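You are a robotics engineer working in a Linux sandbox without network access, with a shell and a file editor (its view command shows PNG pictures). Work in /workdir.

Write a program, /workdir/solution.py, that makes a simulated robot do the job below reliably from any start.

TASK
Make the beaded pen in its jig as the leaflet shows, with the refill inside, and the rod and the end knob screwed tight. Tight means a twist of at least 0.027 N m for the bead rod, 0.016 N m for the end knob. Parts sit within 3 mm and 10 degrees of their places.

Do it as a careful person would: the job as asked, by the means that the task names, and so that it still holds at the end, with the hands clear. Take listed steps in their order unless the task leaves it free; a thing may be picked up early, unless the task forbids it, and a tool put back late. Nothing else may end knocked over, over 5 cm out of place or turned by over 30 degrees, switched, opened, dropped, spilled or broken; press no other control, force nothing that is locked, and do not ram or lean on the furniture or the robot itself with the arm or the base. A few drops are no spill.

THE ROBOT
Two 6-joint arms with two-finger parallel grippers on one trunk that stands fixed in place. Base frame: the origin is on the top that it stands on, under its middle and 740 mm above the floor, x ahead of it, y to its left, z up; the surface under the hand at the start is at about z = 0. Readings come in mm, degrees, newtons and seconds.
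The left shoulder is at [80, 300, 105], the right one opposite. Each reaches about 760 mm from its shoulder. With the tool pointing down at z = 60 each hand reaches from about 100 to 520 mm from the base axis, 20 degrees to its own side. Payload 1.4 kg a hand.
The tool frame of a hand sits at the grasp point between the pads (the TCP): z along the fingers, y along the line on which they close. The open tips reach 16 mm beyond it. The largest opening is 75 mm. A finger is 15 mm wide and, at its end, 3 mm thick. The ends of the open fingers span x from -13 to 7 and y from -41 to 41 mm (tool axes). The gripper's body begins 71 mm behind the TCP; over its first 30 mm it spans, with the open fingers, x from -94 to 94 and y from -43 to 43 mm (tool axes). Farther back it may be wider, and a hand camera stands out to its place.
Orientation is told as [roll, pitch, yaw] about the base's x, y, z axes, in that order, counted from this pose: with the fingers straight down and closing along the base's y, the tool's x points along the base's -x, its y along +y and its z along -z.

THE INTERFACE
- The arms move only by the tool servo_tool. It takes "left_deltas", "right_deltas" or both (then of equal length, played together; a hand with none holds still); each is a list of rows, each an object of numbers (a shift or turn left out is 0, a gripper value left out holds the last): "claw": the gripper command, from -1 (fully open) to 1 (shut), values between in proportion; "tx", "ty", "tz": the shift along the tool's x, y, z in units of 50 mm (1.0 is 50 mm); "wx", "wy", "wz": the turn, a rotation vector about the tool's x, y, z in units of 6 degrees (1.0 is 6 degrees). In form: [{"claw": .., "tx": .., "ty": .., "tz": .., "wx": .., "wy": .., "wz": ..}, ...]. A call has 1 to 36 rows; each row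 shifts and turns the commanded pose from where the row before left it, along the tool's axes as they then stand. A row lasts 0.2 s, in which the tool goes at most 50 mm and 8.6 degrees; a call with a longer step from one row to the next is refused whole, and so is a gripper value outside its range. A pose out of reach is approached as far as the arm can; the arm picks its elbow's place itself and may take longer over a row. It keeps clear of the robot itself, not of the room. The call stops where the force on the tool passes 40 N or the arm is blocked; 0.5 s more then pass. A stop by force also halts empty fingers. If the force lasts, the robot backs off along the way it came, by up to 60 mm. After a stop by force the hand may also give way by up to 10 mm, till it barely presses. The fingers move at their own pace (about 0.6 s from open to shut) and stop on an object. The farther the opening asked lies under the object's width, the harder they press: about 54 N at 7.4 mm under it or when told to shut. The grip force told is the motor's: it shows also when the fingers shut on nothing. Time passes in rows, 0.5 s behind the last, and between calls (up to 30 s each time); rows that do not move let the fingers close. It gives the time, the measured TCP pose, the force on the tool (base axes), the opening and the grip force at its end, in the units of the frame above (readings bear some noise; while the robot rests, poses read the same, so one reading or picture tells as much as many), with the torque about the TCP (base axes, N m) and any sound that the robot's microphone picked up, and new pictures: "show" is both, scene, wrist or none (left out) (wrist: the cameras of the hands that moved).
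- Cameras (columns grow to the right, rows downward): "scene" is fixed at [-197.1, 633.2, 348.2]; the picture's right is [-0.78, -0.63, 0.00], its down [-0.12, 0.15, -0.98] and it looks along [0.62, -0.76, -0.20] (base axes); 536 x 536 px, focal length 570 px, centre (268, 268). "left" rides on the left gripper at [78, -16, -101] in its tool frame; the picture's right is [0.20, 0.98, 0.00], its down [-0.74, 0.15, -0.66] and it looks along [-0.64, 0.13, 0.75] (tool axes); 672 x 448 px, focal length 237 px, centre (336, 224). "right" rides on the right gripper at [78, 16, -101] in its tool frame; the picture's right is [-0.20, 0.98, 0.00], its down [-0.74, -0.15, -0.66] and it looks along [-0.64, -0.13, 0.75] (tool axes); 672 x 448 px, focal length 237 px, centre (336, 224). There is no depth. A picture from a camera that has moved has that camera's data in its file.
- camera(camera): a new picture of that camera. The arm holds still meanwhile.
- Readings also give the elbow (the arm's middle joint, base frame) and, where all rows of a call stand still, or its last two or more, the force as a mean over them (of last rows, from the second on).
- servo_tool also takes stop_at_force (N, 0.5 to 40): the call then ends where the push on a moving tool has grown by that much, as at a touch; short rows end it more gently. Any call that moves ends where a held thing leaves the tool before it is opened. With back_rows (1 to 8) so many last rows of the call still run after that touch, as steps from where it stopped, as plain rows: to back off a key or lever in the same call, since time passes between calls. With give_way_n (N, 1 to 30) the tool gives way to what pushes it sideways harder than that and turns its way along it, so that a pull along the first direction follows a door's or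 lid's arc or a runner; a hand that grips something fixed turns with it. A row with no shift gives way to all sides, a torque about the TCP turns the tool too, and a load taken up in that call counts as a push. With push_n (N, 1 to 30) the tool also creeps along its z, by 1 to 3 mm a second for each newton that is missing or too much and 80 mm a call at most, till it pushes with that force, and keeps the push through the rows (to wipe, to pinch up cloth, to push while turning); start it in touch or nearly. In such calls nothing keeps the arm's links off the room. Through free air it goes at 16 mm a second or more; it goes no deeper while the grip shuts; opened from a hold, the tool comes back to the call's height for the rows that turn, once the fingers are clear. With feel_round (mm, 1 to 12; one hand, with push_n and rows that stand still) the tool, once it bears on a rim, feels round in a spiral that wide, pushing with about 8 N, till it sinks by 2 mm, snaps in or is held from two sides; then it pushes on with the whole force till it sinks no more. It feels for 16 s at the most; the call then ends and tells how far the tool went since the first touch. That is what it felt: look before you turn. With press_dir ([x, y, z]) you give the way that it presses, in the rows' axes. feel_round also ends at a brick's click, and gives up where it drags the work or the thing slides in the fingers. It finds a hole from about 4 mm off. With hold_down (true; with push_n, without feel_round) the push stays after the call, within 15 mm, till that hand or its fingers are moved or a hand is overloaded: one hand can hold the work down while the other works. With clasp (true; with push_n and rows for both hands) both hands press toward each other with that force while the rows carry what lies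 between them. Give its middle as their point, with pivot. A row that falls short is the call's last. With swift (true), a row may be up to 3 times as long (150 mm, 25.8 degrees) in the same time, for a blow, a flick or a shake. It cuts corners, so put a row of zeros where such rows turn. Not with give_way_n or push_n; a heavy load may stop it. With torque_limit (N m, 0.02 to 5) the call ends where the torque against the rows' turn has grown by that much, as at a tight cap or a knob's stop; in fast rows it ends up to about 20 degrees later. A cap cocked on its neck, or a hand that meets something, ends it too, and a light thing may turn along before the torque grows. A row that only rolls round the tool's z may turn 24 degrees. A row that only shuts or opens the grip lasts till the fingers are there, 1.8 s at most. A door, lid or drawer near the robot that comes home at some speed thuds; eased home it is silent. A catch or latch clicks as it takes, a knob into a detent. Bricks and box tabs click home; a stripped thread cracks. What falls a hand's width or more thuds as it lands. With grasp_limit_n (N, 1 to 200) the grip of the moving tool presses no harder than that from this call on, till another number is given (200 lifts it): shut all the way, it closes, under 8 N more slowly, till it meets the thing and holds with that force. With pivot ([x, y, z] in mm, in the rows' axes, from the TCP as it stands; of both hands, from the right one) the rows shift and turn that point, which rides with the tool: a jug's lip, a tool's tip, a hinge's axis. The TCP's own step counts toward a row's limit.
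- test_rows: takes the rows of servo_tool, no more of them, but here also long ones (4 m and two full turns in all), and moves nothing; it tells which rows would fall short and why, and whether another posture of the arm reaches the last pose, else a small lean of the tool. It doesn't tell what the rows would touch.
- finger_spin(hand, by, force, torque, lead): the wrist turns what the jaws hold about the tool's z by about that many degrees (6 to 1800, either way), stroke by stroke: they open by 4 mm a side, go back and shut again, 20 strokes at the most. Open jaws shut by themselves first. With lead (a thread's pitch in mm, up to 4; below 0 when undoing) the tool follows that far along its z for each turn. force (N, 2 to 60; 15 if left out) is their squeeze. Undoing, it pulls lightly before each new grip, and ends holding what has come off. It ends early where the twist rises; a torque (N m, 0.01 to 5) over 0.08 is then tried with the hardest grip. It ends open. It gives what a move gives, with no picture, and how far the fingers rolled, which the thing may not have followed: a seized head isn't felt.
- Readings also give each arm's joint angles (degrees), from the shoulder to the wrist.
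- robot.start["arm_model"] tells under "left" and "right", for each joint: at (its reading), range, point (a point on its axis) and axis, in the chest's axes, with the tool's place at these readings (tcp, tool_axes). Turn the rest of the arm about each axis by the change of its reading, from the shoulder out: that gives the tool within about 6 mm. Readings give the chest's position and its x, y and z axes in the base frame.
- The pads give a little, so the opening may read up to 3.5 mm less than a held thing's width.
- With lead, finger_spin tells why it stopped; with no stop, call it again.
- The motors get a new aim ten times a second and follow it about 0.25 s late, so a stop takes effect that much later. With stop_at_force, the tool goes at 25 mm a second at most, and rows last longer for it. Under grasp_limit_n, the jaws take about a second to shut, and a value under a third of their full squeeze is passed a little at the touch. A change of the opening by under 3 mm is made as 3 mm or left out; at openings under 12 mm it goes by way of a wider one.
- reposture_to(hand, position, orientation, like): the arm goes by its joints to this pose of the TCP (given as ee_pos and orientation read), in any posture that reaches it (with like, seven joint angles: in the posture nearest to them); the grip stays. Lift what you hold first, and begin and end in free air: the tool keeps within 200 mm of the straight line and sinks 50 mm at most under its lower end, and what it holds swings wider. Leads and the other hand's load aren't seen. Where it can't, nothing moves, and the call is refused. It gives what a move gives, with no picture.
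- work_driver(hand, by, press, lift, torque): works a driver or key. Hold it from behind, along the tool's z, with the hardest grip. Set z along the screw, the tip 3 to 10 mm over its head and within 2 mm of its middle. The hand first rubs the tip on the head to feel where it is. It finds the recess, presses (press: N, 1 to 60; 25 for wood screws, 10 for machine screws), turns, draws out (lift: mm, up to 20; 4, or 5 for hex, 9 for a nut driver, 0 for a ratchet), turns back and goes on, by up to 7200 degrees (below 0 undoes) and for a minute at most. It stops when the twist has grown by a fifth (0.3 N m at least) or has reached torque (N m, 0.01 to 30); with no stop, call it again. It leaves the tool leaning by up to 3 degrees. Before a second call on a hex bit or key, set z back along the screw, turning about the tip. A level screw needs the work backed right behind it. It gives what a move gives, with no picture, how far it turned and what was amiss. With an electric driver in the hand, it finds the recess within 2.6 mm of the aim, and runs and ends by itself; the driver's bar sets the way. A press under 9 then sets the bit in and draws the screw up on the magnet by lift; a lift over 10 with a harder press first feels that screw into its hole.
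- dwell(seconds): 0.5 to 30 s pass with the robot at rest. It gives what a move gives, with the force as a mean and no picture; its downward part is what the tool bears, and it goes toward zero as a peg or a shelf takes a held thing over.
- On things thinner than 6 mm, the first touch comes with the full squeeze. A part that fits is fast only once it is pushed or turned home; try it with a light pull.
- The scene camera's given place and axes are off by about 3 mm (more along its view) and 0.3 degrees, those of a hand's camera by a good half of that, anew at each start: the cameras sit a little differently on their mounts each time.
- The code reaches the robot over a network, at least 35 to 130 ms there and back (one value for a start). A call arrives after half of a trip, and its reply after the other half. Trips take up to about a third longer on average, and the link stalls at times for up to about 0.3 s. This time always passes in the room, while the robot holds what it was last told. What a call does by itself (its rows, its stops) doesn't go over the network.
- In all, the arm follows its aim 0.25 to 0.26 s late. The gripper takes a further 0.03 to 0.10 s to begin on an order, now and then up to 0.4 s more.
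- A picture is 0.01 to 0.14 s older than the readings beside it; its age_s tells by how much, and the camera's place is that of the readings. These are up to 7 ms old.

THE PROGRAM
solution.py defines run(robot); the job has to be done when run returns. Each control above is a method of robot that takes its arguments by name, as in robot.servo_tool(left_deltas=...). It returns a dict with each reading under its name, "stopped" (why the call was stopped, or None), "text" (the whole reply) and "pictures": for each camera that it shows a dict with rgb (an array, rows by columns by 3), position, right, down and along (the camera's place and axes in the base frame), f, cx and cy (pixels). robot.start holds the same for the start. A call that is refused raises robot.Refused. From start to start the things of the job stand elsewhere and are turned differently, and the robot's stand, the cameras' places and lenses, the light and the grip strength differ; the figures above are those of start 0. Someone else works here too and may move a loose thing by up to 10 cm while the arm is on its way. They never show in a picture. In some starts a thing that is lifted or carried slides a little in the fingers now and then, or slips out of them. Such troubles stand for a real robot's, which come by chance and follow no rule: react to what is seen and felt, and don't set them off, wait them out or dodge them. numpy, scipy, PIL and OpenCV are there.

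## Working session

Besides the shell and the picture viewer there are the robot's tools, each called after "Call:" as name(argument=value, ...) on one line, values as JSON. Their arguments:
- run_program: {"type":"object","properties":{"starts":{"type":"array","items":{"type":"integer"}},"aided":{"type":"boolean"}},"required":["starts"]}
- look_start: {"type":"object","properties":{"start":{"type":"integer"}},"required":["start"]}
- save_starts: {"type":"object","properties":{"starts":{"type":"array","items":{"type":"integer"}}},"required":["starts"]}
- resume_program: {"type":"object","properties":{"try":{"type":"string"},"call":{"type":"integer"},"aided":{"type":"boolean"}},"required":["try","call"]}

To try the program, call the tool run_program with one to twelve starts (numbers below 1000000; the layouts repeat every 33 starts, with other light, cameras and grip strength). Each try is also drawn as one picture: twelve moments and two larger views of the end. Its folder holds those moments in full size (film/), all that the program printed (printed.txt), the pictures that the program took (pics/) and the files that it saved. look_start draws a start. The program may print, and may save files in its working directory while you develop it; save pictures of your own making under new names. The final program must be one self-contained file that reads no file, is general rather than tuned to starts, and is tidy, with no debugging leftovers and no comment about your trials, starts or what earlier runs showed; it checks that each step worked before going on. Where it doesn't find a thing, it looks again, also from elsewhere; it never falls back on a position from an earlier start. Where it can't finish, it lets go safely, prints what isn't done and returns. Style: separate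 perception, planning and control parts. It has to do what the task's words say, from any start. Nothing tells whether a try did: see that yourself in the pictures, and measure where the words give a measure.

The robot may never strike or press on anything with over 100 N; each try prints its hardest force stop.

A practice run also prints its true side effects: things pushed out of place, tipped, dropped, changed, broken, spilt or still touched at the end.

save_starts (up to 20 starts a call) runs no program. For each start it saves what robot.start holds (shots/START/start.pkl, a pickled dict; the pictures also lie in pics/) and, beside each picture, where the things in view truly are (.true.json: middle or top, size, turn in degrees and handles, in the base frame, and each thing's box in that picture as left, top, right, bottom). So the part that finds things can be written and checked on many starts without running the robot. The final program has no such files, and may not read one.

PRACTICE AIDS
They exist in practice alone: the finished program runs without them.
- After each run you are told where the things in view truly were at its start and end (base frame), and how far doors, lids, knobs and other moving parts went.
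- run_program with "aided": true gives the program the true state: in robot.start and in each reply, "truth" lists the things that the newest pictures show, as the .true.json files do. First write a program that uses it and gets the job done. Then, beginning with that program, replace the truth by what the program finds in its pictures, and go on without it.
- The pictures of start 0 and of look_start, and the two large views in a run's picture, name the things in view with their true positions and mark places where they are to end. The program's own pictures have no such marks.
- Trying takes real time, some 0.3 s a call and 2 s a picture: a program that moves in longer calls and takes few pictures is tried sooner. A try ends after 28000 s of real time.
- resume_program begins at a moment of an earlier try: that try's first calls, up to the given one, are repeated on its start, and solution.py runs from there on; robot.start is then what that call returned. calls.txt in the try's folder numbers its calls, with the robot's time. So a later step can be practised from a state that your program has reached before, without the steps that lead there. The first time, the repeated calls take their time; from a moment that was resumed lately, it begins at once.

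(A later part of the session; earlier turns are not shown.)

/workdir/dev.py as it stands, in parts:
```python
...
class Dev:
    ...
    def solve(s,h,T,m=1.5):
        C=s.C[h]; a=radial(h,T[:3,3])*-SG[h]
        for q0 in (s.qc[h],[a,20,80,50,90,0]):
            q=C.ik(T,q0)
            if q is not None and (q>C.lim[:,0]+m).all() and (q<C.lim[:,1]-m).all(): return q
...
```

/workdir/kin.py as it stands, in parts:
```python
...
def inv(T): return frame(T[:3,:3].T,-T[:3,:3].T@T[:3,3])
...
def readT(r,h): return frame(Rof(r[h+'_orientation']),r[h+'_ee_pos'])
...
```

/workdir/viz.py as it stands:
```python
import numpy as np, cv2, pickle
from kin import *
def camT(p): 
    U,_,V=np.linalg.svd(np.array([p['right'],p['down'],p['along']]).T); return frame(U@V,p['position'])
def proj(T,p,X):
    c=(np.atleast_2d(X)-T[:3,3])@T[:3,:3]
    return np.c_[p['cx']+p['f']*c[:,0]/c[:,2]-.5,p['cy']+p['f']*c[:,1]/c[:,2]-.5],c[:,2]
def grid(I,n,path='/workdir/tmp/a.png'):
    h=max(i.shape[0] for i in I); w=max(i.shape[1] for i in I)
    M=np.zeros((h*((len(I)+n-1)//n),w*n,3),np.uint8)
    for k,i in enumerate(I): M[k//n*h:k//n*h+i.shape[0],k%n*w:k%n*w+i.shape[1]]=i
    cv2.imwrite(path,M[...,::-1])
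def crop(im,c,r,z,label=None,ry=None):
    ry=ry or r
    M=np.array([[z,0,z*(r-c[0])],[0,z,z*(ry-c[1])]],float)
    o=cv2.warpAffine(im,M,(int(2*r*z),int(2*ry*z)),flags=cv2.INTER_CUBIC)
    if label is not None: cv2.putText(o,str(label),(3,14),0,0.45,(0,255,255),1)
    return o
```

View /workdir/tmp/a.png

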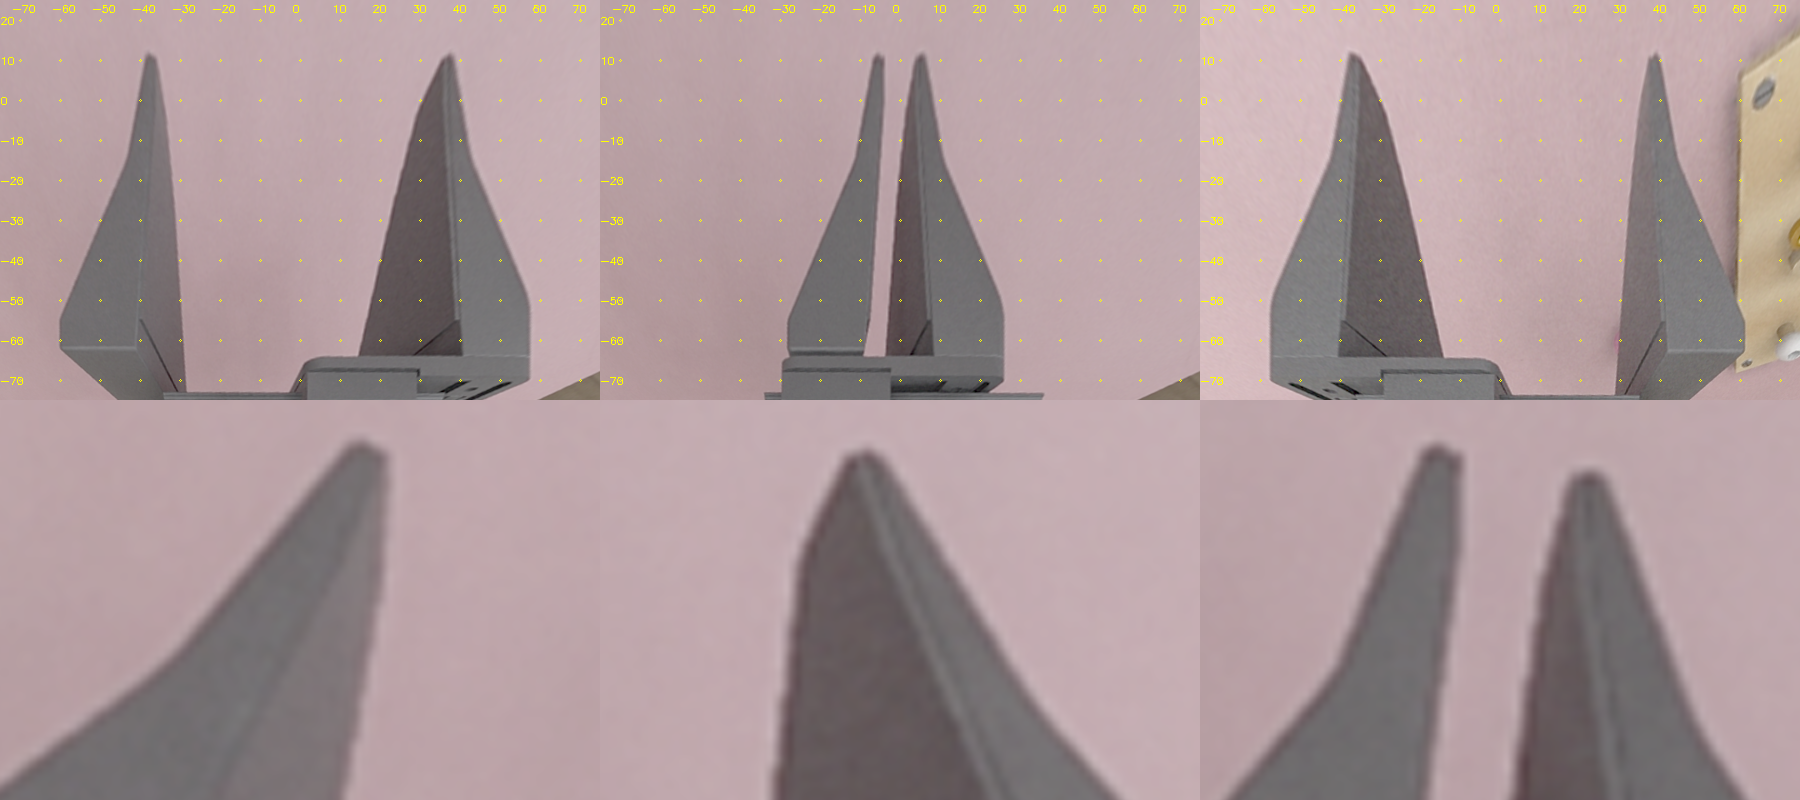

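```bash
cd /workdir; cat > tmp/tips.py <<'E'
import sys; sys.path.insert(0,'/workdir')
from viz import *
from dev import *
def tip(p,M,y0):
    st=.2; ys=np.arange(y0-6,y0+6,st); zs=np.arange(20,0,-st); Y,Z=np.meshgrid(ys,zs)
    uv,_=proj(M,p,np.c_[np.full(Y.size,7.),Y.ravel(),Z.ravel()])
    g=cv2.remap(p['rgb'][...,0].astype('f'),uv[:,0].reshape(Y.shape).astype('f'),uv[:,1].reshape(Y.shape).astype('f'),cv2.INTER_CUBIC)
    bg=np.median(g[:25]); fg=np.percentile(g[-30:],15)
    if g[:15].std()>0.15*bg: return None
    m=(g<(bg+fg)/2).astype('u1'); n,L,S,_=cv2.connectedComponentsWithStats(m); k=1+S[1:,4].argmax()
    w=(L==k).sum(1)*st; i=np.argmax(w>=1.2)
    z=zs[i]+st*(w[i]-1.2)/(w[i]-w[i-1]); y=Y[i+2:i+8][(L==k)[i+2:i+8]].mean()
    return np.array([7,y,z])
S=pickle.load(open('runs/008_start11/shots.pkl','rb'))
for h in H:
  A=[];
  for s in S:
    if s['tag']=='fing' and s['cam']==h and s[h+'_opening']>15:
        M=inv(readT(s,h))@camT(s['pic']); o=s[h+'_opening']; a,b=tip(s['pic'],M,-o/2-1),tip(s['pic'],M,o/2+1); print(h,o,a,b); A.append((o,b[1]-a[1]))
  k,c=np.polyfit(*np.array(A).T,1); print('scale',k,'extra',c/k)
for h in H:
  P=[]
  for st in list(range(36)):
    d=pickle.load(open(f'shots/{st}/start.pkl','rb')); p=d['pictures'][h]; M=inv(readT(d,h))@camT(p)
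    a,b=tip(p,M,-38),tip(p,M,38)
    if a is None or b is None: continue
    k=(d[h+'_opening']+2.6)/(b[1]-a[1]); P.append(np.r_[M[:3,3]+k*((a+b)/2-M[:3,3]),b[2]-a[2],M[:3,3],M[:3,3]-k*((a+b)/2-M[:3,3])*0])
  P=np.array(P); print(h,len(P),np.median(P,0)[:7],P.mean(0)[:3],P.std(0)[:7],(P[:,:3]-P[:,4:7]).std(0))
E
python3 tmp/tips.py
```

```text
left 75.0 [  7.   -37.54  11.4 ] [ 7.   36.93 11.2 ]
left 56.0 [  7.   -28.44  11.4 ] [ 7.   27.89 11.3 ]
left 38.0 [  7.   -19.82  11.1 ] [ 7.   19.39 11.  ]
left 19.0 [  7.  -10.8  11.2] [ 7.   10.2  11.13]
left 74.8 [  7.   -37.41  11.4 ] [ 7.   36.97 11.33]
scale 0.9554836076661789 extra 2.991401227080709
right 75.0 [  7.   -36.49  11.63] [ 7.  38.5 11.2]
right 56.0 [  7.   -27.53  11.7 ] [ 7.   29.41 11.5 ]
right 38.0 [  7.   -18.57  11.8 ] [ 7.   20.98 11.7 ]
right 19.0 [ 7.   -9.25 11.5 ] [ 7.   11.91 11.6 ]
right 74.8 [  7.   -35.96  11.6 ] [ 7.   38.78 11.4 ]
scale 0.9602657473109704 extra 3.1280788830228796
left 33 [   6.19    0.03   15.17    0.07   77.72  -16.14 -101.04] [ 6.01 -0.25 15.08] [1.39 1.21 1.77 0.24 0.57 0.71 0.18] [1.36 1.04 1.76]
right 35 [   6.11    0.05   13.94   -0.1    77.43   16.22 -101.13] [ 6.11  0.16 14.18] [1.9  1.41 1.56 0.28 0.89 0.83 0.14] [1.62 1.08 1.55]
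```

```bash
cd /workdir; df -h . | tail -1; free -g | head -2; mkdir -p src
cat > src/10_base.py <<'E'
"""Assembles the beaded pen in its jig: refill, bead rod, seven beads and the end knob.

Lengths are in mm and angles in degrees. The world frame is that of the work station:
its origin lies on the table under the middle of the jig and its axes run along the boards.

Perception  registers each picture to the boards' screws, which calibrates the arms, and
            measures parts by their outlines.
Planning    chooses grasps, viewpoints and paths that keep clear of everything known.
Control     moves the hands and carries out and checks the steps of the leaflet.
"""
from dataclasses import dataclass, field

import cv2
import numpy as np
from scipy.spatial import ConvexHull
from scipy.spatial.transform import Rotation

# ======================================================================================
# Geometry
# ======================================================================================

UP = np.array([0.0, 0.0, 1.0])
FINGERS_DOWN = np.diag([-1.0, 1.0, -1.0])


class Trouble(Exception):
    """A step did not go as it should."""


def unit(v):
    v = np.asarray(v, float)
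    return v / np.linalg.norm(v, axis=-1, keepdims=True)


def turn(vector):
    """Rotation matrices from rotation vectors."""
    return Rotation.from_rotvec(np.array(vector, float), degrees=True).as_matrix()


def turn_vector(matrix):
    return Rotation.from_matrix(matrix).as_rotvec(degrees=True)


def angle_between(a, b):
    return np.degrees(np.arccos(np.clip(unit(a) @ unit(b), -1, 1)))


def wrap(angle):
    return (angle + 180) % 360 - 180


def heading(azimuth):
    return np.array([np.cos(np.radians(azimuth)), np.sin(np.radians(azimuth)), 0.0])


def azimuth_of(v):
    return np.degrees(np.arctan2(v[1], v[0]))


def frame(rotation=np.eye(3), position=(0, 0, 0)):
    rotation, position = np.asarray(rotation), np.asarray(position)
    pose = np.zeros(np.broadcast_shapes(rotation.shape[:-2], position.shape[:-1]) + (4, 4))
    pose[..., :3, :3], pose[..., :3, 3], pose[..., 3, 3] = rotation, position, 1
    return pose


def to_world(pose, points):
    return np.asarray(points, float) @ pose[:3, :3].T + pose[:3, 3]


def to_local(pose, points):
    return (np.asarray(points, float) - pose[:3, 3]) @ pose[:3, :3]


def shifted(pose, shift):
    return frame(pose[:3, :3], pose[:3, 3] + shift)


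def nearest_rotation(matrix):
    u, _, v = np.linalg.svd(matrix)
    return u @ v


def axes_along(axis):
    """A rotation whose third column is the given direction."""
    z = unit(axis)
    x = unit(np.cross([0, 1, 0] if abs(z[1]) < 0.9 else [1, 0, 0], z))
    return np.column_stack([x, np.cross(z, x), z])


def tool_pose(point, azimuth, lean, spot=(0, 0, 0)):
    """The pose that puts a spot of the tool at a point, with the fingers leaning towards an azimuth."""
    rotation = turn([0, 0, azimuth]) @ turn([0, -lean, 0]) @ FINGERS_DOWN
    return frame(rotation, np.asarray(point, float) - rotation @ np.asarray(spot, float))


def pose_error(goal, pose):
    """Shift and turn from pose to goal, in world axes."""
    spin = goal[..., :3, :3] @ np.swapaxes(pose[..., :3, :3], -1, -2)
    return np.concatenate([goal[..., :3, 3] - pose[..., :3, 3], turn_vector(spin)], -1)


def between(start, goal, spot=(0, 0, 0), step=4.0):
    """Poses that carry a spot of the tool along a straight line from start to goal."""
    a, b = to_world(start, spot), to_world(goal, spot)
    spin = pose_error(goal, start)[3:]
    count = int(max(np.linalg.norm(b - a) / step, np.linalg.norm(spin) / (step / 2))) + 1
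    share = np.arange(1, count + 1)[:, None] / count
    rotations = turn(share * spin) @ start[:3, :3]
    return frame(rotations, a + share * (b - a) - rotations @ np.asarray(spot, float))


def body_of_revolution(profile, sides=40):
    """Surface points of a part, from pairs of radius and height."""
    angles = np.linspace(0, 2 * np.pi, sides, endpoint=False)
    return np.array([[r * np.cos(a), r * np.sin(a), z] for r, z in profile for a in angles])


def box_corners(low, high):
    return np.array([[x, y, z] for x in (low[0], high[0]) for y in (low[1], high[1]) for z in (low[2], high[2])], float)


E
cat > src/20_models.py <<'E'
# ======================================================================================
# What the station, the parts and the hands are like
# ======================================================================================

BOARD_TOP = 8.0
BOARDS = [(0, 200, 40, 75), (0, 0, 40, 40), (0, -210, 72, 72)]  # middle and half sizes
SCREWS = np.array([[x + i * (a - 7), y + k * (b - 7), BOARD_TOP + 0.3]
                   for x, y, a, b in BOARDS for i in (-1, 1) for k in (-1, 1)])
PEGS = np.array([[x, y - 210] for x in (-45, 0, 45) for y in (-45, 0, 45)] + [[0, 245]], float)
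PEG_RADIUS, PEG_TOP, PIN_TOP = 4.0, 17.0, 23.0
SLEEVE, SLEEVE_TOP = np.array([0.0, 155.0]), 30.0
ROD_STAND = np.array([0.0, 200.0])
SOCKET_TOP, BARREL_TOP = 42.0, 79.0


@dataclass
class Shape:
    """A round part, with its origin in its middle and its axis along z."""
    name: str
    colour: str
    profile: list

    def __post_init__(self):
        self.points = body_of_revolution(self.profile)
        self.radius = max(r for r, _ in self.profile)
        self.height = 2 * max(z for _, z in self.profile)


def bead_shape(colour, radius, height, mouth=3.0):
    half_axis = height / 2 / np.sqrt(1 - (mouth / radius) ** 2)
    angles = np.linspace(-1, 1, 13) * np.arccos(mouth / radius)
    return Shape(colour + " bead", colour, list(zip(radius * np.cos(angles), half_axis * np.sin(angles))))


TEAL, YELLOW, PURPLE = (bead_shape(colour, 8.0, 14.0) for colour in ("teal", "yellow", "purple"))
PINK = bead_shape("pink", 10.5, 20.0)
SPACER = Shape("spacer bead", "brass", [(6.0, -2.5), (6.0, 2.5)])
KNOB = Shape("end knob", "brass", [(6.0, -6.5), (6.0, 1.5), (4.8, 4.8), (2.4, 6.5)])
CAP = Shape("cap of the rod", "brass", [(7.0, -8.0), (7.0, 6.0), (5.5, 8.0)])
NECK = Shape("neck of the barrel", "brass", [(4.4, -3.0), (4.4, 3.0)])
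PLUG = Shape("end of the refill", "blue", [(1.5, -4.0), (1.5, 4.0)])
BEAD_ORDER = [TEAL, SPACER, PINK, SPACER, YELLOW, SPACER, PURPLE]
ROD_RADIUS, ROD_LENGTH, REFILL_LENGTH = 1.5, 100.0, 62.0

FINGER_APEX = np.array([6.4, 1.5, 15.3])
FINGER_PIECES = [  # corners of one finger, with y counted outwards from its pad
    np.array([[7, 0, 16], [7, 3, 16], [-6, 0, 16], [-6, 3, 16],
              [7, 1.3, -12], [7, 7, -12], [-31, 1.3, -12], [-31, 7, -12]], float),
    np.array([[7, 1.3, -12], [7, 7, -12], [-31, 1.3, -12], [-31, 7, -12], [7, 3, -50], [7, 24, -50],
              [-68, 3, -46], [-68, 24, -46], [7, 3, -66], [7, 24, -66], [-68, 3, -66], [-68, 24, -66]], float),
    box_corners([-100, 3, -80], [-60, 24, -48])]
HAND_PIECES = [
    box_corners([-98, -47, -98], [8, 47, -66]),
    box_corners([-76, -32, -190], [-12, 32, -95]),
    box_corners([-15, -22, -125], [80, 22, -103]),
    box_corners([68, -36, -132], [106, 36, -92])]


def hand_pieces(opening):
    """The convex pieces of a hand in its tool frame, fingers first."""
    return [(piece + [0, opening / 2, 0]) * [1, side, 1] for piece in FINGER_PIECES for side in (-1, 1)] + HAND_PIECES


def surface_under(point):
    """Height of the table or board at a place."""
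    on_board = any(abs(point[0] - x) < a and abs(point[1] - y) < b for x, y, a, b in BOARDS)
    return BOARD_TOP if on_board else 0.0


class Chain:
    """The kinematics of one arm as its motors tell them, in the base frame."""
    JOINTS = [0, 1, 3, 4, 5, 6]

    def __init__(self, reading, side):
        model = reading["arm_model"][side]
        chest = np.round(reading["chest position"])
        self.zero = np.array(model["at"])[self.JOINTS]
        self.low, self.high = np.array(model["range"])[self.JOINTS].T
        self.points = np.array(model["point"])[self.JOINTS] + chest
        self.axes = unit(np.array(model["axis"])[self.JOINTS])
        self.tool = frame(nearest_rotation(np.array(model["tool_axes"]).T), np.array(model["tcp"]) + chest)
        self.skews = np.cross(np.eye(3)[None], self.axes[:, None])

    def forward(self, joints):
        """Tool poses, joint points and joint axes for rows of joint angles."""
        angles = np.radians(np.atleast_2d(joints) - self.zero)[..., None, None]
        rotations = np.eye(3) + np.sin(angles) * self.skews + (1 - np.cos(angles)) * (self.skews @ self.skews)
        links = frame(rotations, self.points - np.einsum("njab,jb->nja", rotations, self.points))
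        for k in range(1, 6):
            links[:, k] = links[:, k - 1] @ links[:, k]
        points = np.einsum("njab,jb->nja", links[..., :3, :3], self.points) + links[..., :3, 3]
        return links[:, 5] @ self.tool, points, np.einsum("njab,jb->nja", links[..., :3, :3], self.axes)

    def pose(self, joints):
        return self.forward(joints)[0][0]

    def jacobian(self, joints):
        poses, points, axes = self.forward(joints)
        shifts = np.radians(np.cross(axes, poses[:, None, :3, 3] - points))
        return poses, np.swapaxes(np.concatenate([shifts, axes], -1), 1, 2)

    def inverse(self, goals, joints):
        """Joint angles for a row of poses, and which of them were reached."""
        joints = np.broadcast_to(joints, (len(goals), 6)).astype(float)
        weight = np.array([1, 1, 1, 4, 4, 4.0])
        for _ in range(30):
            poses, jacobian = self.jacobian(joints)
            error, jacobian = pose_error(goals, poses) * weight, jacobian * weight[:, None]
            if np.abs(error).max() < 1e-3:
                break
            transposed = np.swapaxes(jacobian, 1, 2)
            step = np.linalg.solve(transposed @ jacobian + 0.01 * np.eye(6), transposed @ error[..., None])[..., 0]
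            step *= 30 / np.maximum(30, np.abs(step).max(1, keepdims=True))
            joints = np.clip(joints + step, self.low - 10, self.high + 10)
        return joints, np.abs(error).max(1) < 0.02

    def spare(self, joints):
        """How far the joint nearest to its end is from it."""
        return np.minimum(joints - self.low, self.high - joints).min(-1)

    def read(self, reading, side):
        """Joint angles that agree best with both the joint and the pose readings."""
        joints = np.array(reading[side + "_joint angles"])[self.JOINTS]
        poses, jacobian = self.jacobian(joints)
        weight = np.array([0.4, 0.4, 0.4, 0.7, 0.7, 0.7])
        rows = np.vstack([jacobian[0] * weight[:, None], np.eye(6)])
        error = np.r_[pose_error(read_pose(reading, side), poses[0]) * weight, np.zeros(6)]
        return joints + np.linalg.lstsq(rows, error, rcond=None)[0]


def read_pose(reading, side):
    rotation = Rotation.from_euler("xyz", reading[side + "_orientation"], degrees=True).as_matrix()
    return frame(rotation @ FINGERS_DOWN, reading[side + "_ee_pos"])


E
cat > src/30_view.py <<'E'
# ======================================================================================
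# Perception: pictures and the calibration of the arms
# ======================================================================================

class View:
    """One picture with the pose of its camera in the world."""

    def __init__(self, picture, pose):
        self.rgb = picture["rgb"].astype(np.float32)
        self.focal = picture["f"]
        self.middle = np.array([picture["cx"] - 0.5, picture["cy"] - 0.5])
        self.pose = pose
        self.hidden = np.zeros(self.rgb.shape[:2], np.uint8)
        self.tool = self.side = None
        self.screws = 0

    @property
    def eye(self):
        return self.pose[:3, 3]

    def project(self, points, pose=None):
        local = to_local(self.pose if pose is None else pose, points)
        return self.middle + self.focal * local[..., :2] / np.maximum(local[..., 2:], 1e-3)

    def depth(self, points):
        return to_local(self.pose, points)[..., 2]

    def ray(self, pixels):
        flat = (np.asarray(pixels, float) - self.middle) / self.focal
        return unit(np.concatenate([flat, np.ones_like(flat[..., :1])], -1) @ self.pose[:3, :3].T)

    def on_level(self, pixel, height):
        ray = self.ray(pixel)
        return self.eye + ray * (height - self.eye[2]) / min(ray[2], -1e-3)

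    def sample(self, pixels, image=None, method=cv2.INTER_CUBIC):
        pixels = np.clip(pixels, -10, 2000).astype(np.float32)
        grid = pixels.reshape(-1, pixels.shape[-2], 2)
        values = cv2.remap(self.rgb if image is None else image, grid, None, method, borderMode=cv2.BORDER_REPLICATE)
        return values.reshape(pixels.shape[:-1] + values.shape[2:])

    def open_at(self, pixels, border=2):
        """Which pixels lie in the picture and are not behind a hand."""
        height, width = self.hidden.shape
        inside = ((pixels >= border) & (pixels <= np.array([width, height]) - 1 - border)).all(-1)
        index = np.clip(np.round(pixels), 0, [width - 1, height - 1]).astype(int)
        return inside & (self.hidden[index[..., 1], index[..., 0]] == 0)

    def sees(self, points, border=2):
        return self.open_at(self.project(points), border) & (self.depth(points) > 20)

    def hide(self, corners, margin):
        """Marks the picture of a convex body as hidden."""
        if self.depth(corners).min() > 5:
            hull = cv2.convexHull(np.round(np.clip(self.project(corners), -5000, 5000)).astype(np.int32))
            cv2.fillConvexPoly(self.hidden, hull, 1)
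            cv2.polylines(self.hidden, [hull], True, 1, 2 * margin)


def chroma(rgb):
    """Redness and yellowness, as logarithms that do not depend on brightness."""
    logs = np.log(np.maximum(rgb, 0) + 8)
    return logs[..., 0] - logs[..., 1], logs[..., 1] - logs[..., 2]


def wood_map(view):
    """From 1 on the boards to -1 on the table, and 0 behind the hand."""
    redness, yellowness = chroma(cv2.GaussianBlur(view.rgb, (0, 0), 1.0))
    redness, yellowness = (c - np.median(c[:len(c) // 3]) for c in (redness, yellowness))
    wood = np.clip((yellowness - 0.15) / 0.1, -1, 1)
    table = (np.abs(yellowness) < 0.15) & (np.abs(redness) < 0.15)
    return (np.where((wood > 0) | table, wood, -0.3) * (view.hidden == 0)).astype(np.float32)


def board_rim(offset, height, count):
    run = np.linspace(-1, 1, count)
    return np.array([[x + i * (a + offset), y + k * (b + offset), height] for x, y, a, b in BOARDS
                     for t in run for s in (-1, 1) for i, k in ((t, s), (s, t))])


ON_BOARDS = np.vstack([board_rim(-5, BOARD_TOP, 8), board_rim(-18, BOARD_TOP, 4)])
BESIDE_BOARDS = np.vstack([board_rim(7, 2, 8), board_rim(20, 0, 4)])


def best_board_match(view, poses, cost=0.0):
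    """The camera pose, of those given, from which the boards would look most as they do."""
    wood = wood_map(view)
    points = np.vstack([ON_BOARDS, BESIDE_BOARDS])
    local = (points - poses[:, None, :3, 3]) @ poses[:, :3, :3]
    pixels = view.middle + view.focal * local[..., :2] / np.maximum(local[..., 2:], 1e-3)
    value = view.sample(pixels, wood, cv2.INTER_NEAREST) * view.open_at(pixels)
    on, beside = value[:, :len(ON_BOARDS)], value[:, len(ON_BOARDS):]
    score = np.minimum(on, 2 * on).sum(1) + np.minimum(-0.3 * beside, -2 * beside).sum(1) - cost
    return int(score.argmax())


def grid_of(*runs):
    return np.stack(np.meshgrid(*runs, indexing="ij"), -1).reshape(-1, len(runs)).astype(float)


def find_station(view):
    """The rough pose of the station in the frame in which the view's pose is given."""
    best = np.array([320.0, 0.0, 0.0])
    for runs in ((np.arange(-140, 141, 14), np.arange(-280, 281, 14), np.arange(-18, 19, 6)),
                 (np.arange(-15, 16, 3), np.arange(-15, 16, 3), np.arange(-6, 6.1, 1.5))):
        trials = best + grid_of(*runs)
        stations = frame(turn(trials[:, 2:] * UP), trials * [1, 1, 0])
        index = best_board_match(view, np.linalg.inv(stations) @ view.pose, 0.5 * np.abs(trials[:, 2]))
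        best = trials[index]
    return stations[index]


def peak_offset(before, at, after):
    """Where a parabola through three neighbouring samples has its top."""
    return np.clip((before - after) / np.minimum(2 * (before - 2 * at + after), -1e-9), -0.5, 0.5)


def find_screws(view, reach):
    """Indices and pixels of the screws found within reach of where the view expects them."""
    step = 0.5
    ring = np.hypot(*np.meshgrid(*[np.arange(-6, 6.1, step)] * 2))
    disc = (ring < 6.1).astype(np.float32)
    pattern = np.clip((ring - 3.5) / 1.5 + 0.5, 0, 1).astype(np.float32)
    pattern = (pattern - (pattern * disc).sum() / disc.sum()) * disc
    pattern /= np.linalg.norm(pattern)
    run = np.arange(-reach - 6, reach + 6.1, step)
    patch = np.stack([*np.meshgrid(run, run), np.zeros((len(run), len(run)))], -1)
    found, pixels = [], []
    for index, screw in enumerate(SCREWS):
        sight = view.eye - screw
        if sight[2] < 0.25 * np.linalg.norm(sight) or not view.sees(screw + box_corners([-4, -4, 0], [4, 4, 0])).all():
            continue
        colours = view.sample(view.project(screw + patch))
        tint = colours[..., :2].mean(-1) - colours[..., 2]
        mean = cv2.matchTemplate(tint, disc, cv2.TM_CCORR) / disc.sum()
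        spread = cv2.matchTemplate(tint * tint, disc, cv2.TM_CCORR) - disc.sum() * mean ** 2
        match = cv2.matchTemplate(tint, pattern, cv2.TM_CCORR) / np.sqrt(np.maximum(spread, 1) + 9 * disc.sum())
        match[mean < 0.45 * np.percentile(tint, 90)] = 0
        row, column = np.unravel_index(match.argmax(), match.shape)
        if match[row, column] > 0.7 and 0 < min(row, column) and max(row, column) < len(match) - 1:
            spot = np.array([column + peak_offset(*match[row, column - 1:column + 2]),
                             row + peak_offset(*match[row - 1:row + 2, column])]) * step - reach
            found.append(index)
            pixels.append(view.project(screw + np.r_[spot, 0]))
    return np.array(found, int), np.array(pixels).reshape(-1, 2)


def find_fingertip(view, across):
    """The end of a finger on the plane of its front face; the view's pose is in the tool frame."""
    step = 0.2
    y, z = np.meshgrid(np.arange(across - 7, across + 7, step), np.arange(24, 0, -step))
    grey = view.sample(view.project(np.stack([np.full_like(y, 7.0), y, z], -1)))[..., 0]
    behind, finger = np.median(grey[:20]), np.percentile(grey[-30:], 15)
    if grey[:20].std() > 0.1 * behind or finger > 0.7 * behind:
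        return None
    _, labels, stats, _ = cv2.connectedComponentsWithStats((grey < (behind + finger) / 2).astype(np.uint8))
    mask = labels == 1 + stats[1:, cv2.CC_STAT_AREA].argmax()
    width = mask.sum(1) * step
    row = int(np.argmax(width >= 1.2))
    if not 10 < row < len(width) - 16 or not 2.0 < width[row + 15] < 7.0:
        return None
    end = z[row, 0] + step * (width[row] - 1.2) / (width[row] - width[row - 1])
    return np.array([7.0, y[row + 2:row + 8][mask[row + 2:row + 8]].mean(), end])


def camera_on_tool(picture, tool, opening):
    """The camera's pose in the tool frame as told, and as the two fingertips show it (or None)."""
    axes = nearest_rotation(np.column_stack([picture["right"], picture["down"], picture["along"]]))
    told = np.linalg.inv(tool) @ frame(axes, picture["position"])
    view = View(picture, told)
    tips = [find_fingertip(view, side * (opening / 2 + 0.5)) for side in (-1, 1)]
    if tips[0] is None or tips[1] is None:
        return told, None
    scale = (opening + 2 * FINGER_APEX[1]) / (tips[1][1] - tips[0][1])
    eye = FINGER_APEX * [1, 0, 1] - scale * (np.mean(tips, 0) - view.eye)
    return told, frame(told[:3, :3], eye) if np.linalg.norm(eye - view.eye) < 8 else None


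class Calibration:
    """A Kalman filter for where a hand truly is, given the angles of its motors.

    Its state holds the shift and turn of the arm's foot, an offset and a gain for each joint,
    a shift and turn of the tool, and a passing error for each joint that fades as the arm moves.
    """
    PRIOR = np.r_[0, 0, -5, 0, -1.1, 0, np.zeros(24)]
    SPREAD = np.r_[20, 20, 5, 0.5, 0.5, 3, 1.5, 1.5, 1.5, 1.5, 2, 3, 0.3, 0.4, 0.4, 0.6, 0.6, 0.3,
                   2, 1, 2.5, 0.3, 0.3, 0.3, [0.07] * 6]
    USUAL_JOINTS = np.array([35, 10, 85, 65, 90, 0])
    BACKLASH = np.array([0.12, 0, 0, 0, 0.04, 0.04])

    def __init__(self, chain):
        self.chain = chain
        self.placement = np.eye(4)
        self.mount = None
        self.joints, self.slack = chain.zero.copy(), np.zeros(6)
        self.sightings = []
        self.reset()

    def reset(self):
        self.state, self.covariance = self.PRIOR.copy(), np.diag(self.SPREAD ** 2)
        self.seen_at = None

    def follow(self, joints):
        self.slack = np.clip(self.slack - (joints - self.joints), -self.BACKLASH, self.BACKLASH)
        self.joints = joints

    def foot(self, state):
        pivot = self.chain.points[0] * [1, 1, 0]
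        rotation = turn(state[..., 3:6])
        return self.placement @ frame(rotation, state[..., :3] + pivot - rotation @ pivot)

    def link_angles(self, joints, state, slack):
        gain = state[..., 12:18] * np.radians(joints - self.USUAL_JOINTS)
        return joints + state[..., 6:12] + gain + state[..., 24:30] + slack

    def tools(self, joints, state=None, slack=None):
        """True tool poses for rows of motor angles, or for rows of states."""
        state = self.state if state is None else state
        angles = self.link_angles(joints, state, self.slack if slack is None else slack)
        return self.foot(state) @ self.chain.forward(angles)[0] @ frame(turn(state[..., 21:24]), state[..., 18:21])

    def skeleton(self, joints):
        """The true places of the joints for rows of motor angles."""
        return to_world(self.foot(self.state), self.chain.forward(self.link_angles(joints, self.state, self.slack))[1])

    def motors(self, goals, guess):
        """Motor angles that bring the tool to true poses, and which poses can be reached."""
        tip = frame(turn(self.state[21:24]), self.state[18:21])
        angles, reached = self.chain.inverse(np.linalg.inv(self.foot(self.state)) @ goals @ np.linalg.inv(tip), guess)
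        joints = angles.copy()
        for _ in range(3):
            joints += angles - self.link_angles(joints, self.state, self.slack)
        return joints, reached

    def age(self, joints):
        if self.seen_at is not None:
            travel = np.abs(joints - self.seen_at).max()
            keep = np.r_[np.ones(24), np.full(6, np.exp(-travel / 25))]
            fresh = self.SPREAD ** 2 * (1 - keep ** 2)
            fresh[24:] += np.array([0.04, 0.015, 0.015, 0.015, 0.02, 0.02]) ** 2 * min(travel / 0.5, 1)
            self.state = self.state * keep
            self.covariance = self.covariance * np.outer(keep, keep) + np.diag(fresh)
        self.seen_at = joints

    def linearise(self, lens, joints, slack, points, state):
        states = state + np.vstack([np.zeros(30), 0.01 * np.eye(30)])
        cameras = self.tools(joints, states, slack) @ self.mount
        local = (points - cameras[:, None, :3, 3]) @ cameras[:, :3, :3]
        pixels = (lens[1] + lens[0] * local[..., :2] / local[..., 2:]).reshape(31, -1)
        return pixels[0], (pixels[1:] - pixels[0]).T / 0.01

    def absorb(self, lens, joints, slack, found, pixels, about=None):
        """The state and covariance after a sighting of screws, and which of the screws fit."""
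        good = np.ones(len(found), bool)
        while good.any():
            state = self.state if about is None else about
            for _ in range(3 if about is None else 1):
                expected, slope = self.linearise(lens, joints, slack, SCREWS[found[good]], state)
                surprise = pixels[good].ravel() - expected - slope @ (self.state - state)
                weight = np.linalg.inv(slope @ self.covariance @ slope.T + 0.2 ** 2 * np.eye(len(surprise)))
                gain = self.covariance @ slope.T @ weight
                state = self.state + gain @ surprise
            misfit = (np.abs(weight @ surprise) / np.sqrt(np.diag(weight))).reshape(-1, 2).max(1)
            if misfit.max() < 4:
                covariance = self.covariance - gain @ slope @ self.covariance
                return state, (covariance + covariance.T) / 2, good
            good[np.flatnonzero(good)[misfit.argmax()]] = False
        return self.state, self.covariance, good

    def register(self, view):
        """Learns from the screws in a picture just taken, and sets the picture's pose."""
        lens = view.focal, view.middle
        self.age(self.joints)
        view.pose = self.tools(self.joints)[0] @ self.mount
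        ahead = to_world(view.pose, [[-120, -80, 220], [120, -80, 220]])
        slope = self.linearise(lens, self.joints, self.slack, ahead, self.state)[1]
        doubt = np.sqrt(np.diag(slope @ self.covariance @ slope.T).max())
        if doubt > 3:
            swings = grid_of(*[np.arange(-6, 6.1, 1.0)] * 3)
            poses = view.pose @ frame(turn(swings))
            view.pose = poses[best_board_match(view, poses, 0.1 * (swings ** 2).sum(1))]
        for reach in (9, 6, 3) if doubt > 1.5 else (4,):
            found, pixels = find_screws(view, reach)
            state, covariance, good = self.absorb(lens, self.joints, self.slack, found, pixels)
            view.pose = self.tools(self.joints, state)[0] @ self.mount
        if good.sum() >= (5 if doubt > 8 else 3 if doubt > 3 else 1):
            self.state, self.covariance, view.screws = state, covariance, int(good.sum())
            self.sightings.append((lens, self.joints, self.slack, found[good], pixels[good]))
        view.tool = self.tools(self.joints)[0]
        view.pose = view.tool @ self.mount

    def rework(self):
        """Goes through all sightings again, linearised about what is known now."""
        about = np.r_[self.state[:24], np.zeros(6)]
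        self.reset()
        for sighting in self.sightings:
            self.age(sighting[1])
            self.state, self.covariance, _ = self.absorb(*sighting, about=about)


E
cat > build.py <<'E'
import glob
open('/workdir/pen.py','w').write(''.join(open(f).read() for f in sorted(glob.glob('/workdir/src/*.py'))).rstrip()+'\n')
E
python3 build.py; cat > tmp/t1.py <<'E'
import sys,time; sys.path.insert(0,'/workdir')
from pen import *
import pickle
np.set_printoptions(precision=2,suppress=True,linewidth=200)
for st in (11,2,13):
  S=pickle.load(open(f'runs/006_start{st}/shots.pkl','rb')); start=pickle.load(open(f'shots/{st}/start.pkl','rb'))
  for h in ('left','right'):
    C=Chain(start,h); K=Calibration(C); sh=[s for s in S if s['cam']==h]
    ms=[camera_on_tool(s['pic'],read_pose(s,h),s[h+'_opening']) for s in sh]; E=np.array([m[1][:3,3] for m in ms if m[1] is not None])
    K.mount=frame(ms[0][0][:3,:3],np.median(E,0)); print(st,h,len(E),np.median(E,0),E.std(0))
    out=[];t0=time.time()
    for s in sh:
        K.follow(C.read(s,h)); v=View(s['pic'],K.mount)
        for p in hand_pieces(75)[:7]: v.hide(p,2)
        if not K.sightings:
            K.placement=np.eye(4); K.reset(); v.pose=K.tools(K.joints)[0]@K.mount; K.placement=np.linalg.inv(find_station(v))
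        K.age(K.joints); T0=K.tools(K.joints)[0]
        K.register(v); e=pose_error(v.tool,T0)
        out.append(f'{v.screws}:{np.linalg.norm(e[:3]):.1f}')
        if len(K.sightings) in(3,8): K.rework()
    print('  ',' '.join(out),'%.1fs'%(time.time()-t0)); print('  ',K.foot(K.state)[:3,3],K.state[:24])
E
python3 tmp/t1.py
```

```text
/dev/vda        252G  1.8G   80G   3% /
               total        used        free      shared  buff/cache   available
Mem:               3           0           3           0           0           3
11 left 12 [  80.95  -17.   -102.39] [0.15 0.23 0.2 ]
   0:0.0 7:7.3 5:3.8 4:2.4 6:0.6 3:0.2 5:1.5 1:0.7 6:1.4 6:0.6 5:1.2 1:0.1 3:0.8 7:0.5 5:0.7 9:0.2 4:0.4 7:0.3 6:0.3 5:0.5 8:0.2 9:0.2 8:0.4 7:0.1 1.2s
   [-336.76   47.63   -7.72] [ -5.29 -28.78  -6.27   0.13  -0.84   3.57  -0.83   0.16  -0.23   2.12   0.44  -4.17   0.13   0.19  -0.08  -0.44  -0.15   0.02  -1.05  -0.27  -1.67   0.15  -0.19   0.06]
11 right 10 [  79.25   15.95 -102.32] [0.16 0.1  0.11]
   0:0.0 5:11.7 7:0.5 0:0.0 6:0.7 6:1.9 3:0.9 6:0.5 8:0.2 1:0.6 6:0.3 1:0.7 5:1.2 7:0.2 5:0.2 8:0.3 6:0.4 7:0.4 5:0.8 4:1.1 6:0.4 6:0.2 5:0.3 8:1.0 1.1s
   [-333.86   52.61   -4.79] [ 8.01 23.45 -4.25  0.12 -1.15 -0.88 -0.21  0.49 -0.    2.04  2.02  0.2   0.32  0.22 -0.09 -0.43 -0.54 -0.03 -0.99  0.23 -0.41  0.29 -0.05 -0.01]
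2 left 15 [  77.66  -15.7  -102.98] [0.09 0.13 0.11]
   0:0.0 9:13.2 6:2.4 5:1.0 0:0.0 7:1.3 5:0.8 7:0.9 6:1.2 4:0.2 4:0.7 7:0.4 4:0.6 9:0.2 6:0.6 7:0.6 4:0.4 5:0.4 4:0.5 9:0.3 4:0.5 2:0.5 5:0.3 5:0.0 1.2s
   [-333.63 -100.61   -6.69] [  8.05 -14.32  -4.61   0.19  -1.18   2.86  -0.67   0.6   -0.22   1.61  -1.66  -3.23   0.     0.16  -0.02  -0.38  -0.37  -0.04  -0.54   0.19  -0.63   0.11  -0.05   0.02]
2 right 12 [ 79.15  15.   -98.02] [0.14 0.17 0.1 ]
   7:7.9 4:5.0 5:0.5 5:1.4 8:0.7 3:0.8 6:1.0 5:1.1 5:0.7 4:0.3 3:0.8 6:0.8 3:0.4 3:0.6 5:0.5 8:0.2 3:0.2 6:1.6 6:0.9 4:0.4 7:0.3 3:0.6 4:0.3 7:0.2 0.7s
   [-336.17 -101.26   -5.16] [ 16.89 -10.91  -3.99  -0.01  -1.03   1.01   0.22   0.35  -0.16   0.25  -0.87   1.2    0.32   0.23   0.03  -0.21  -0.07  -0.01  -0.83  -0.23  -0.54   0.08   0.26   0.03]
13 left 17 [ 78.98 -15.75 -97.71] [0.15 0.2  0.74]
   0:0.0 5:6.5 6:2.7 3:0.3 7:0.9 4:0.4 8:0.7 8:0.5 6:0.7 0:0.0 2:0.4 6:0.4 0:0.0 7:0.1 5:0.4 5:0.2 4:0.3 6:1.0 5:0.8 5:0.3 7:0.3 2:0.4 4:1.5 5:0.3 1.0s
   [-295.88  -50.08   -4.03] [-6.73 -5.52 -2.58  0.04 -1.16 -0.41  0.23  0.63 -0.4  -0.96  1.72  0.83 -0.    0.21  0.13 -0.23 -0.38 -0.01 -0.72  0.03 -0.52  0.05  0.03 -0.01]
13 right 11 [ 76.9   15.24 -98.58] [0.76 0.47 0.73]
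   5:4.6 5:2.9 3:1.3 7:0.5 4:0.6 8:0.4 6:0.1 5:0.3 2:0.4 2:1.2 8:0.3 8:0.5 5:0.4 7:0.2 5:0.6 7:0.3 6:0.1 6:0.2 3:0.4 7:0.5 6:0.6 7:0.2 7:0.2 7:0.3 0.8s
   [-288.17  -51.53   -3.88] [11.02 -9.84 -2.07 -0.06 -1.35  1.1   0.29  0.81 -0.01 -0.4  -0.54  1.54 -0.02  0.2  -0.   -0.28 -0.27 -0.01 -0.6  -0.22 -0.4   0.07  0.06  0.03]
```

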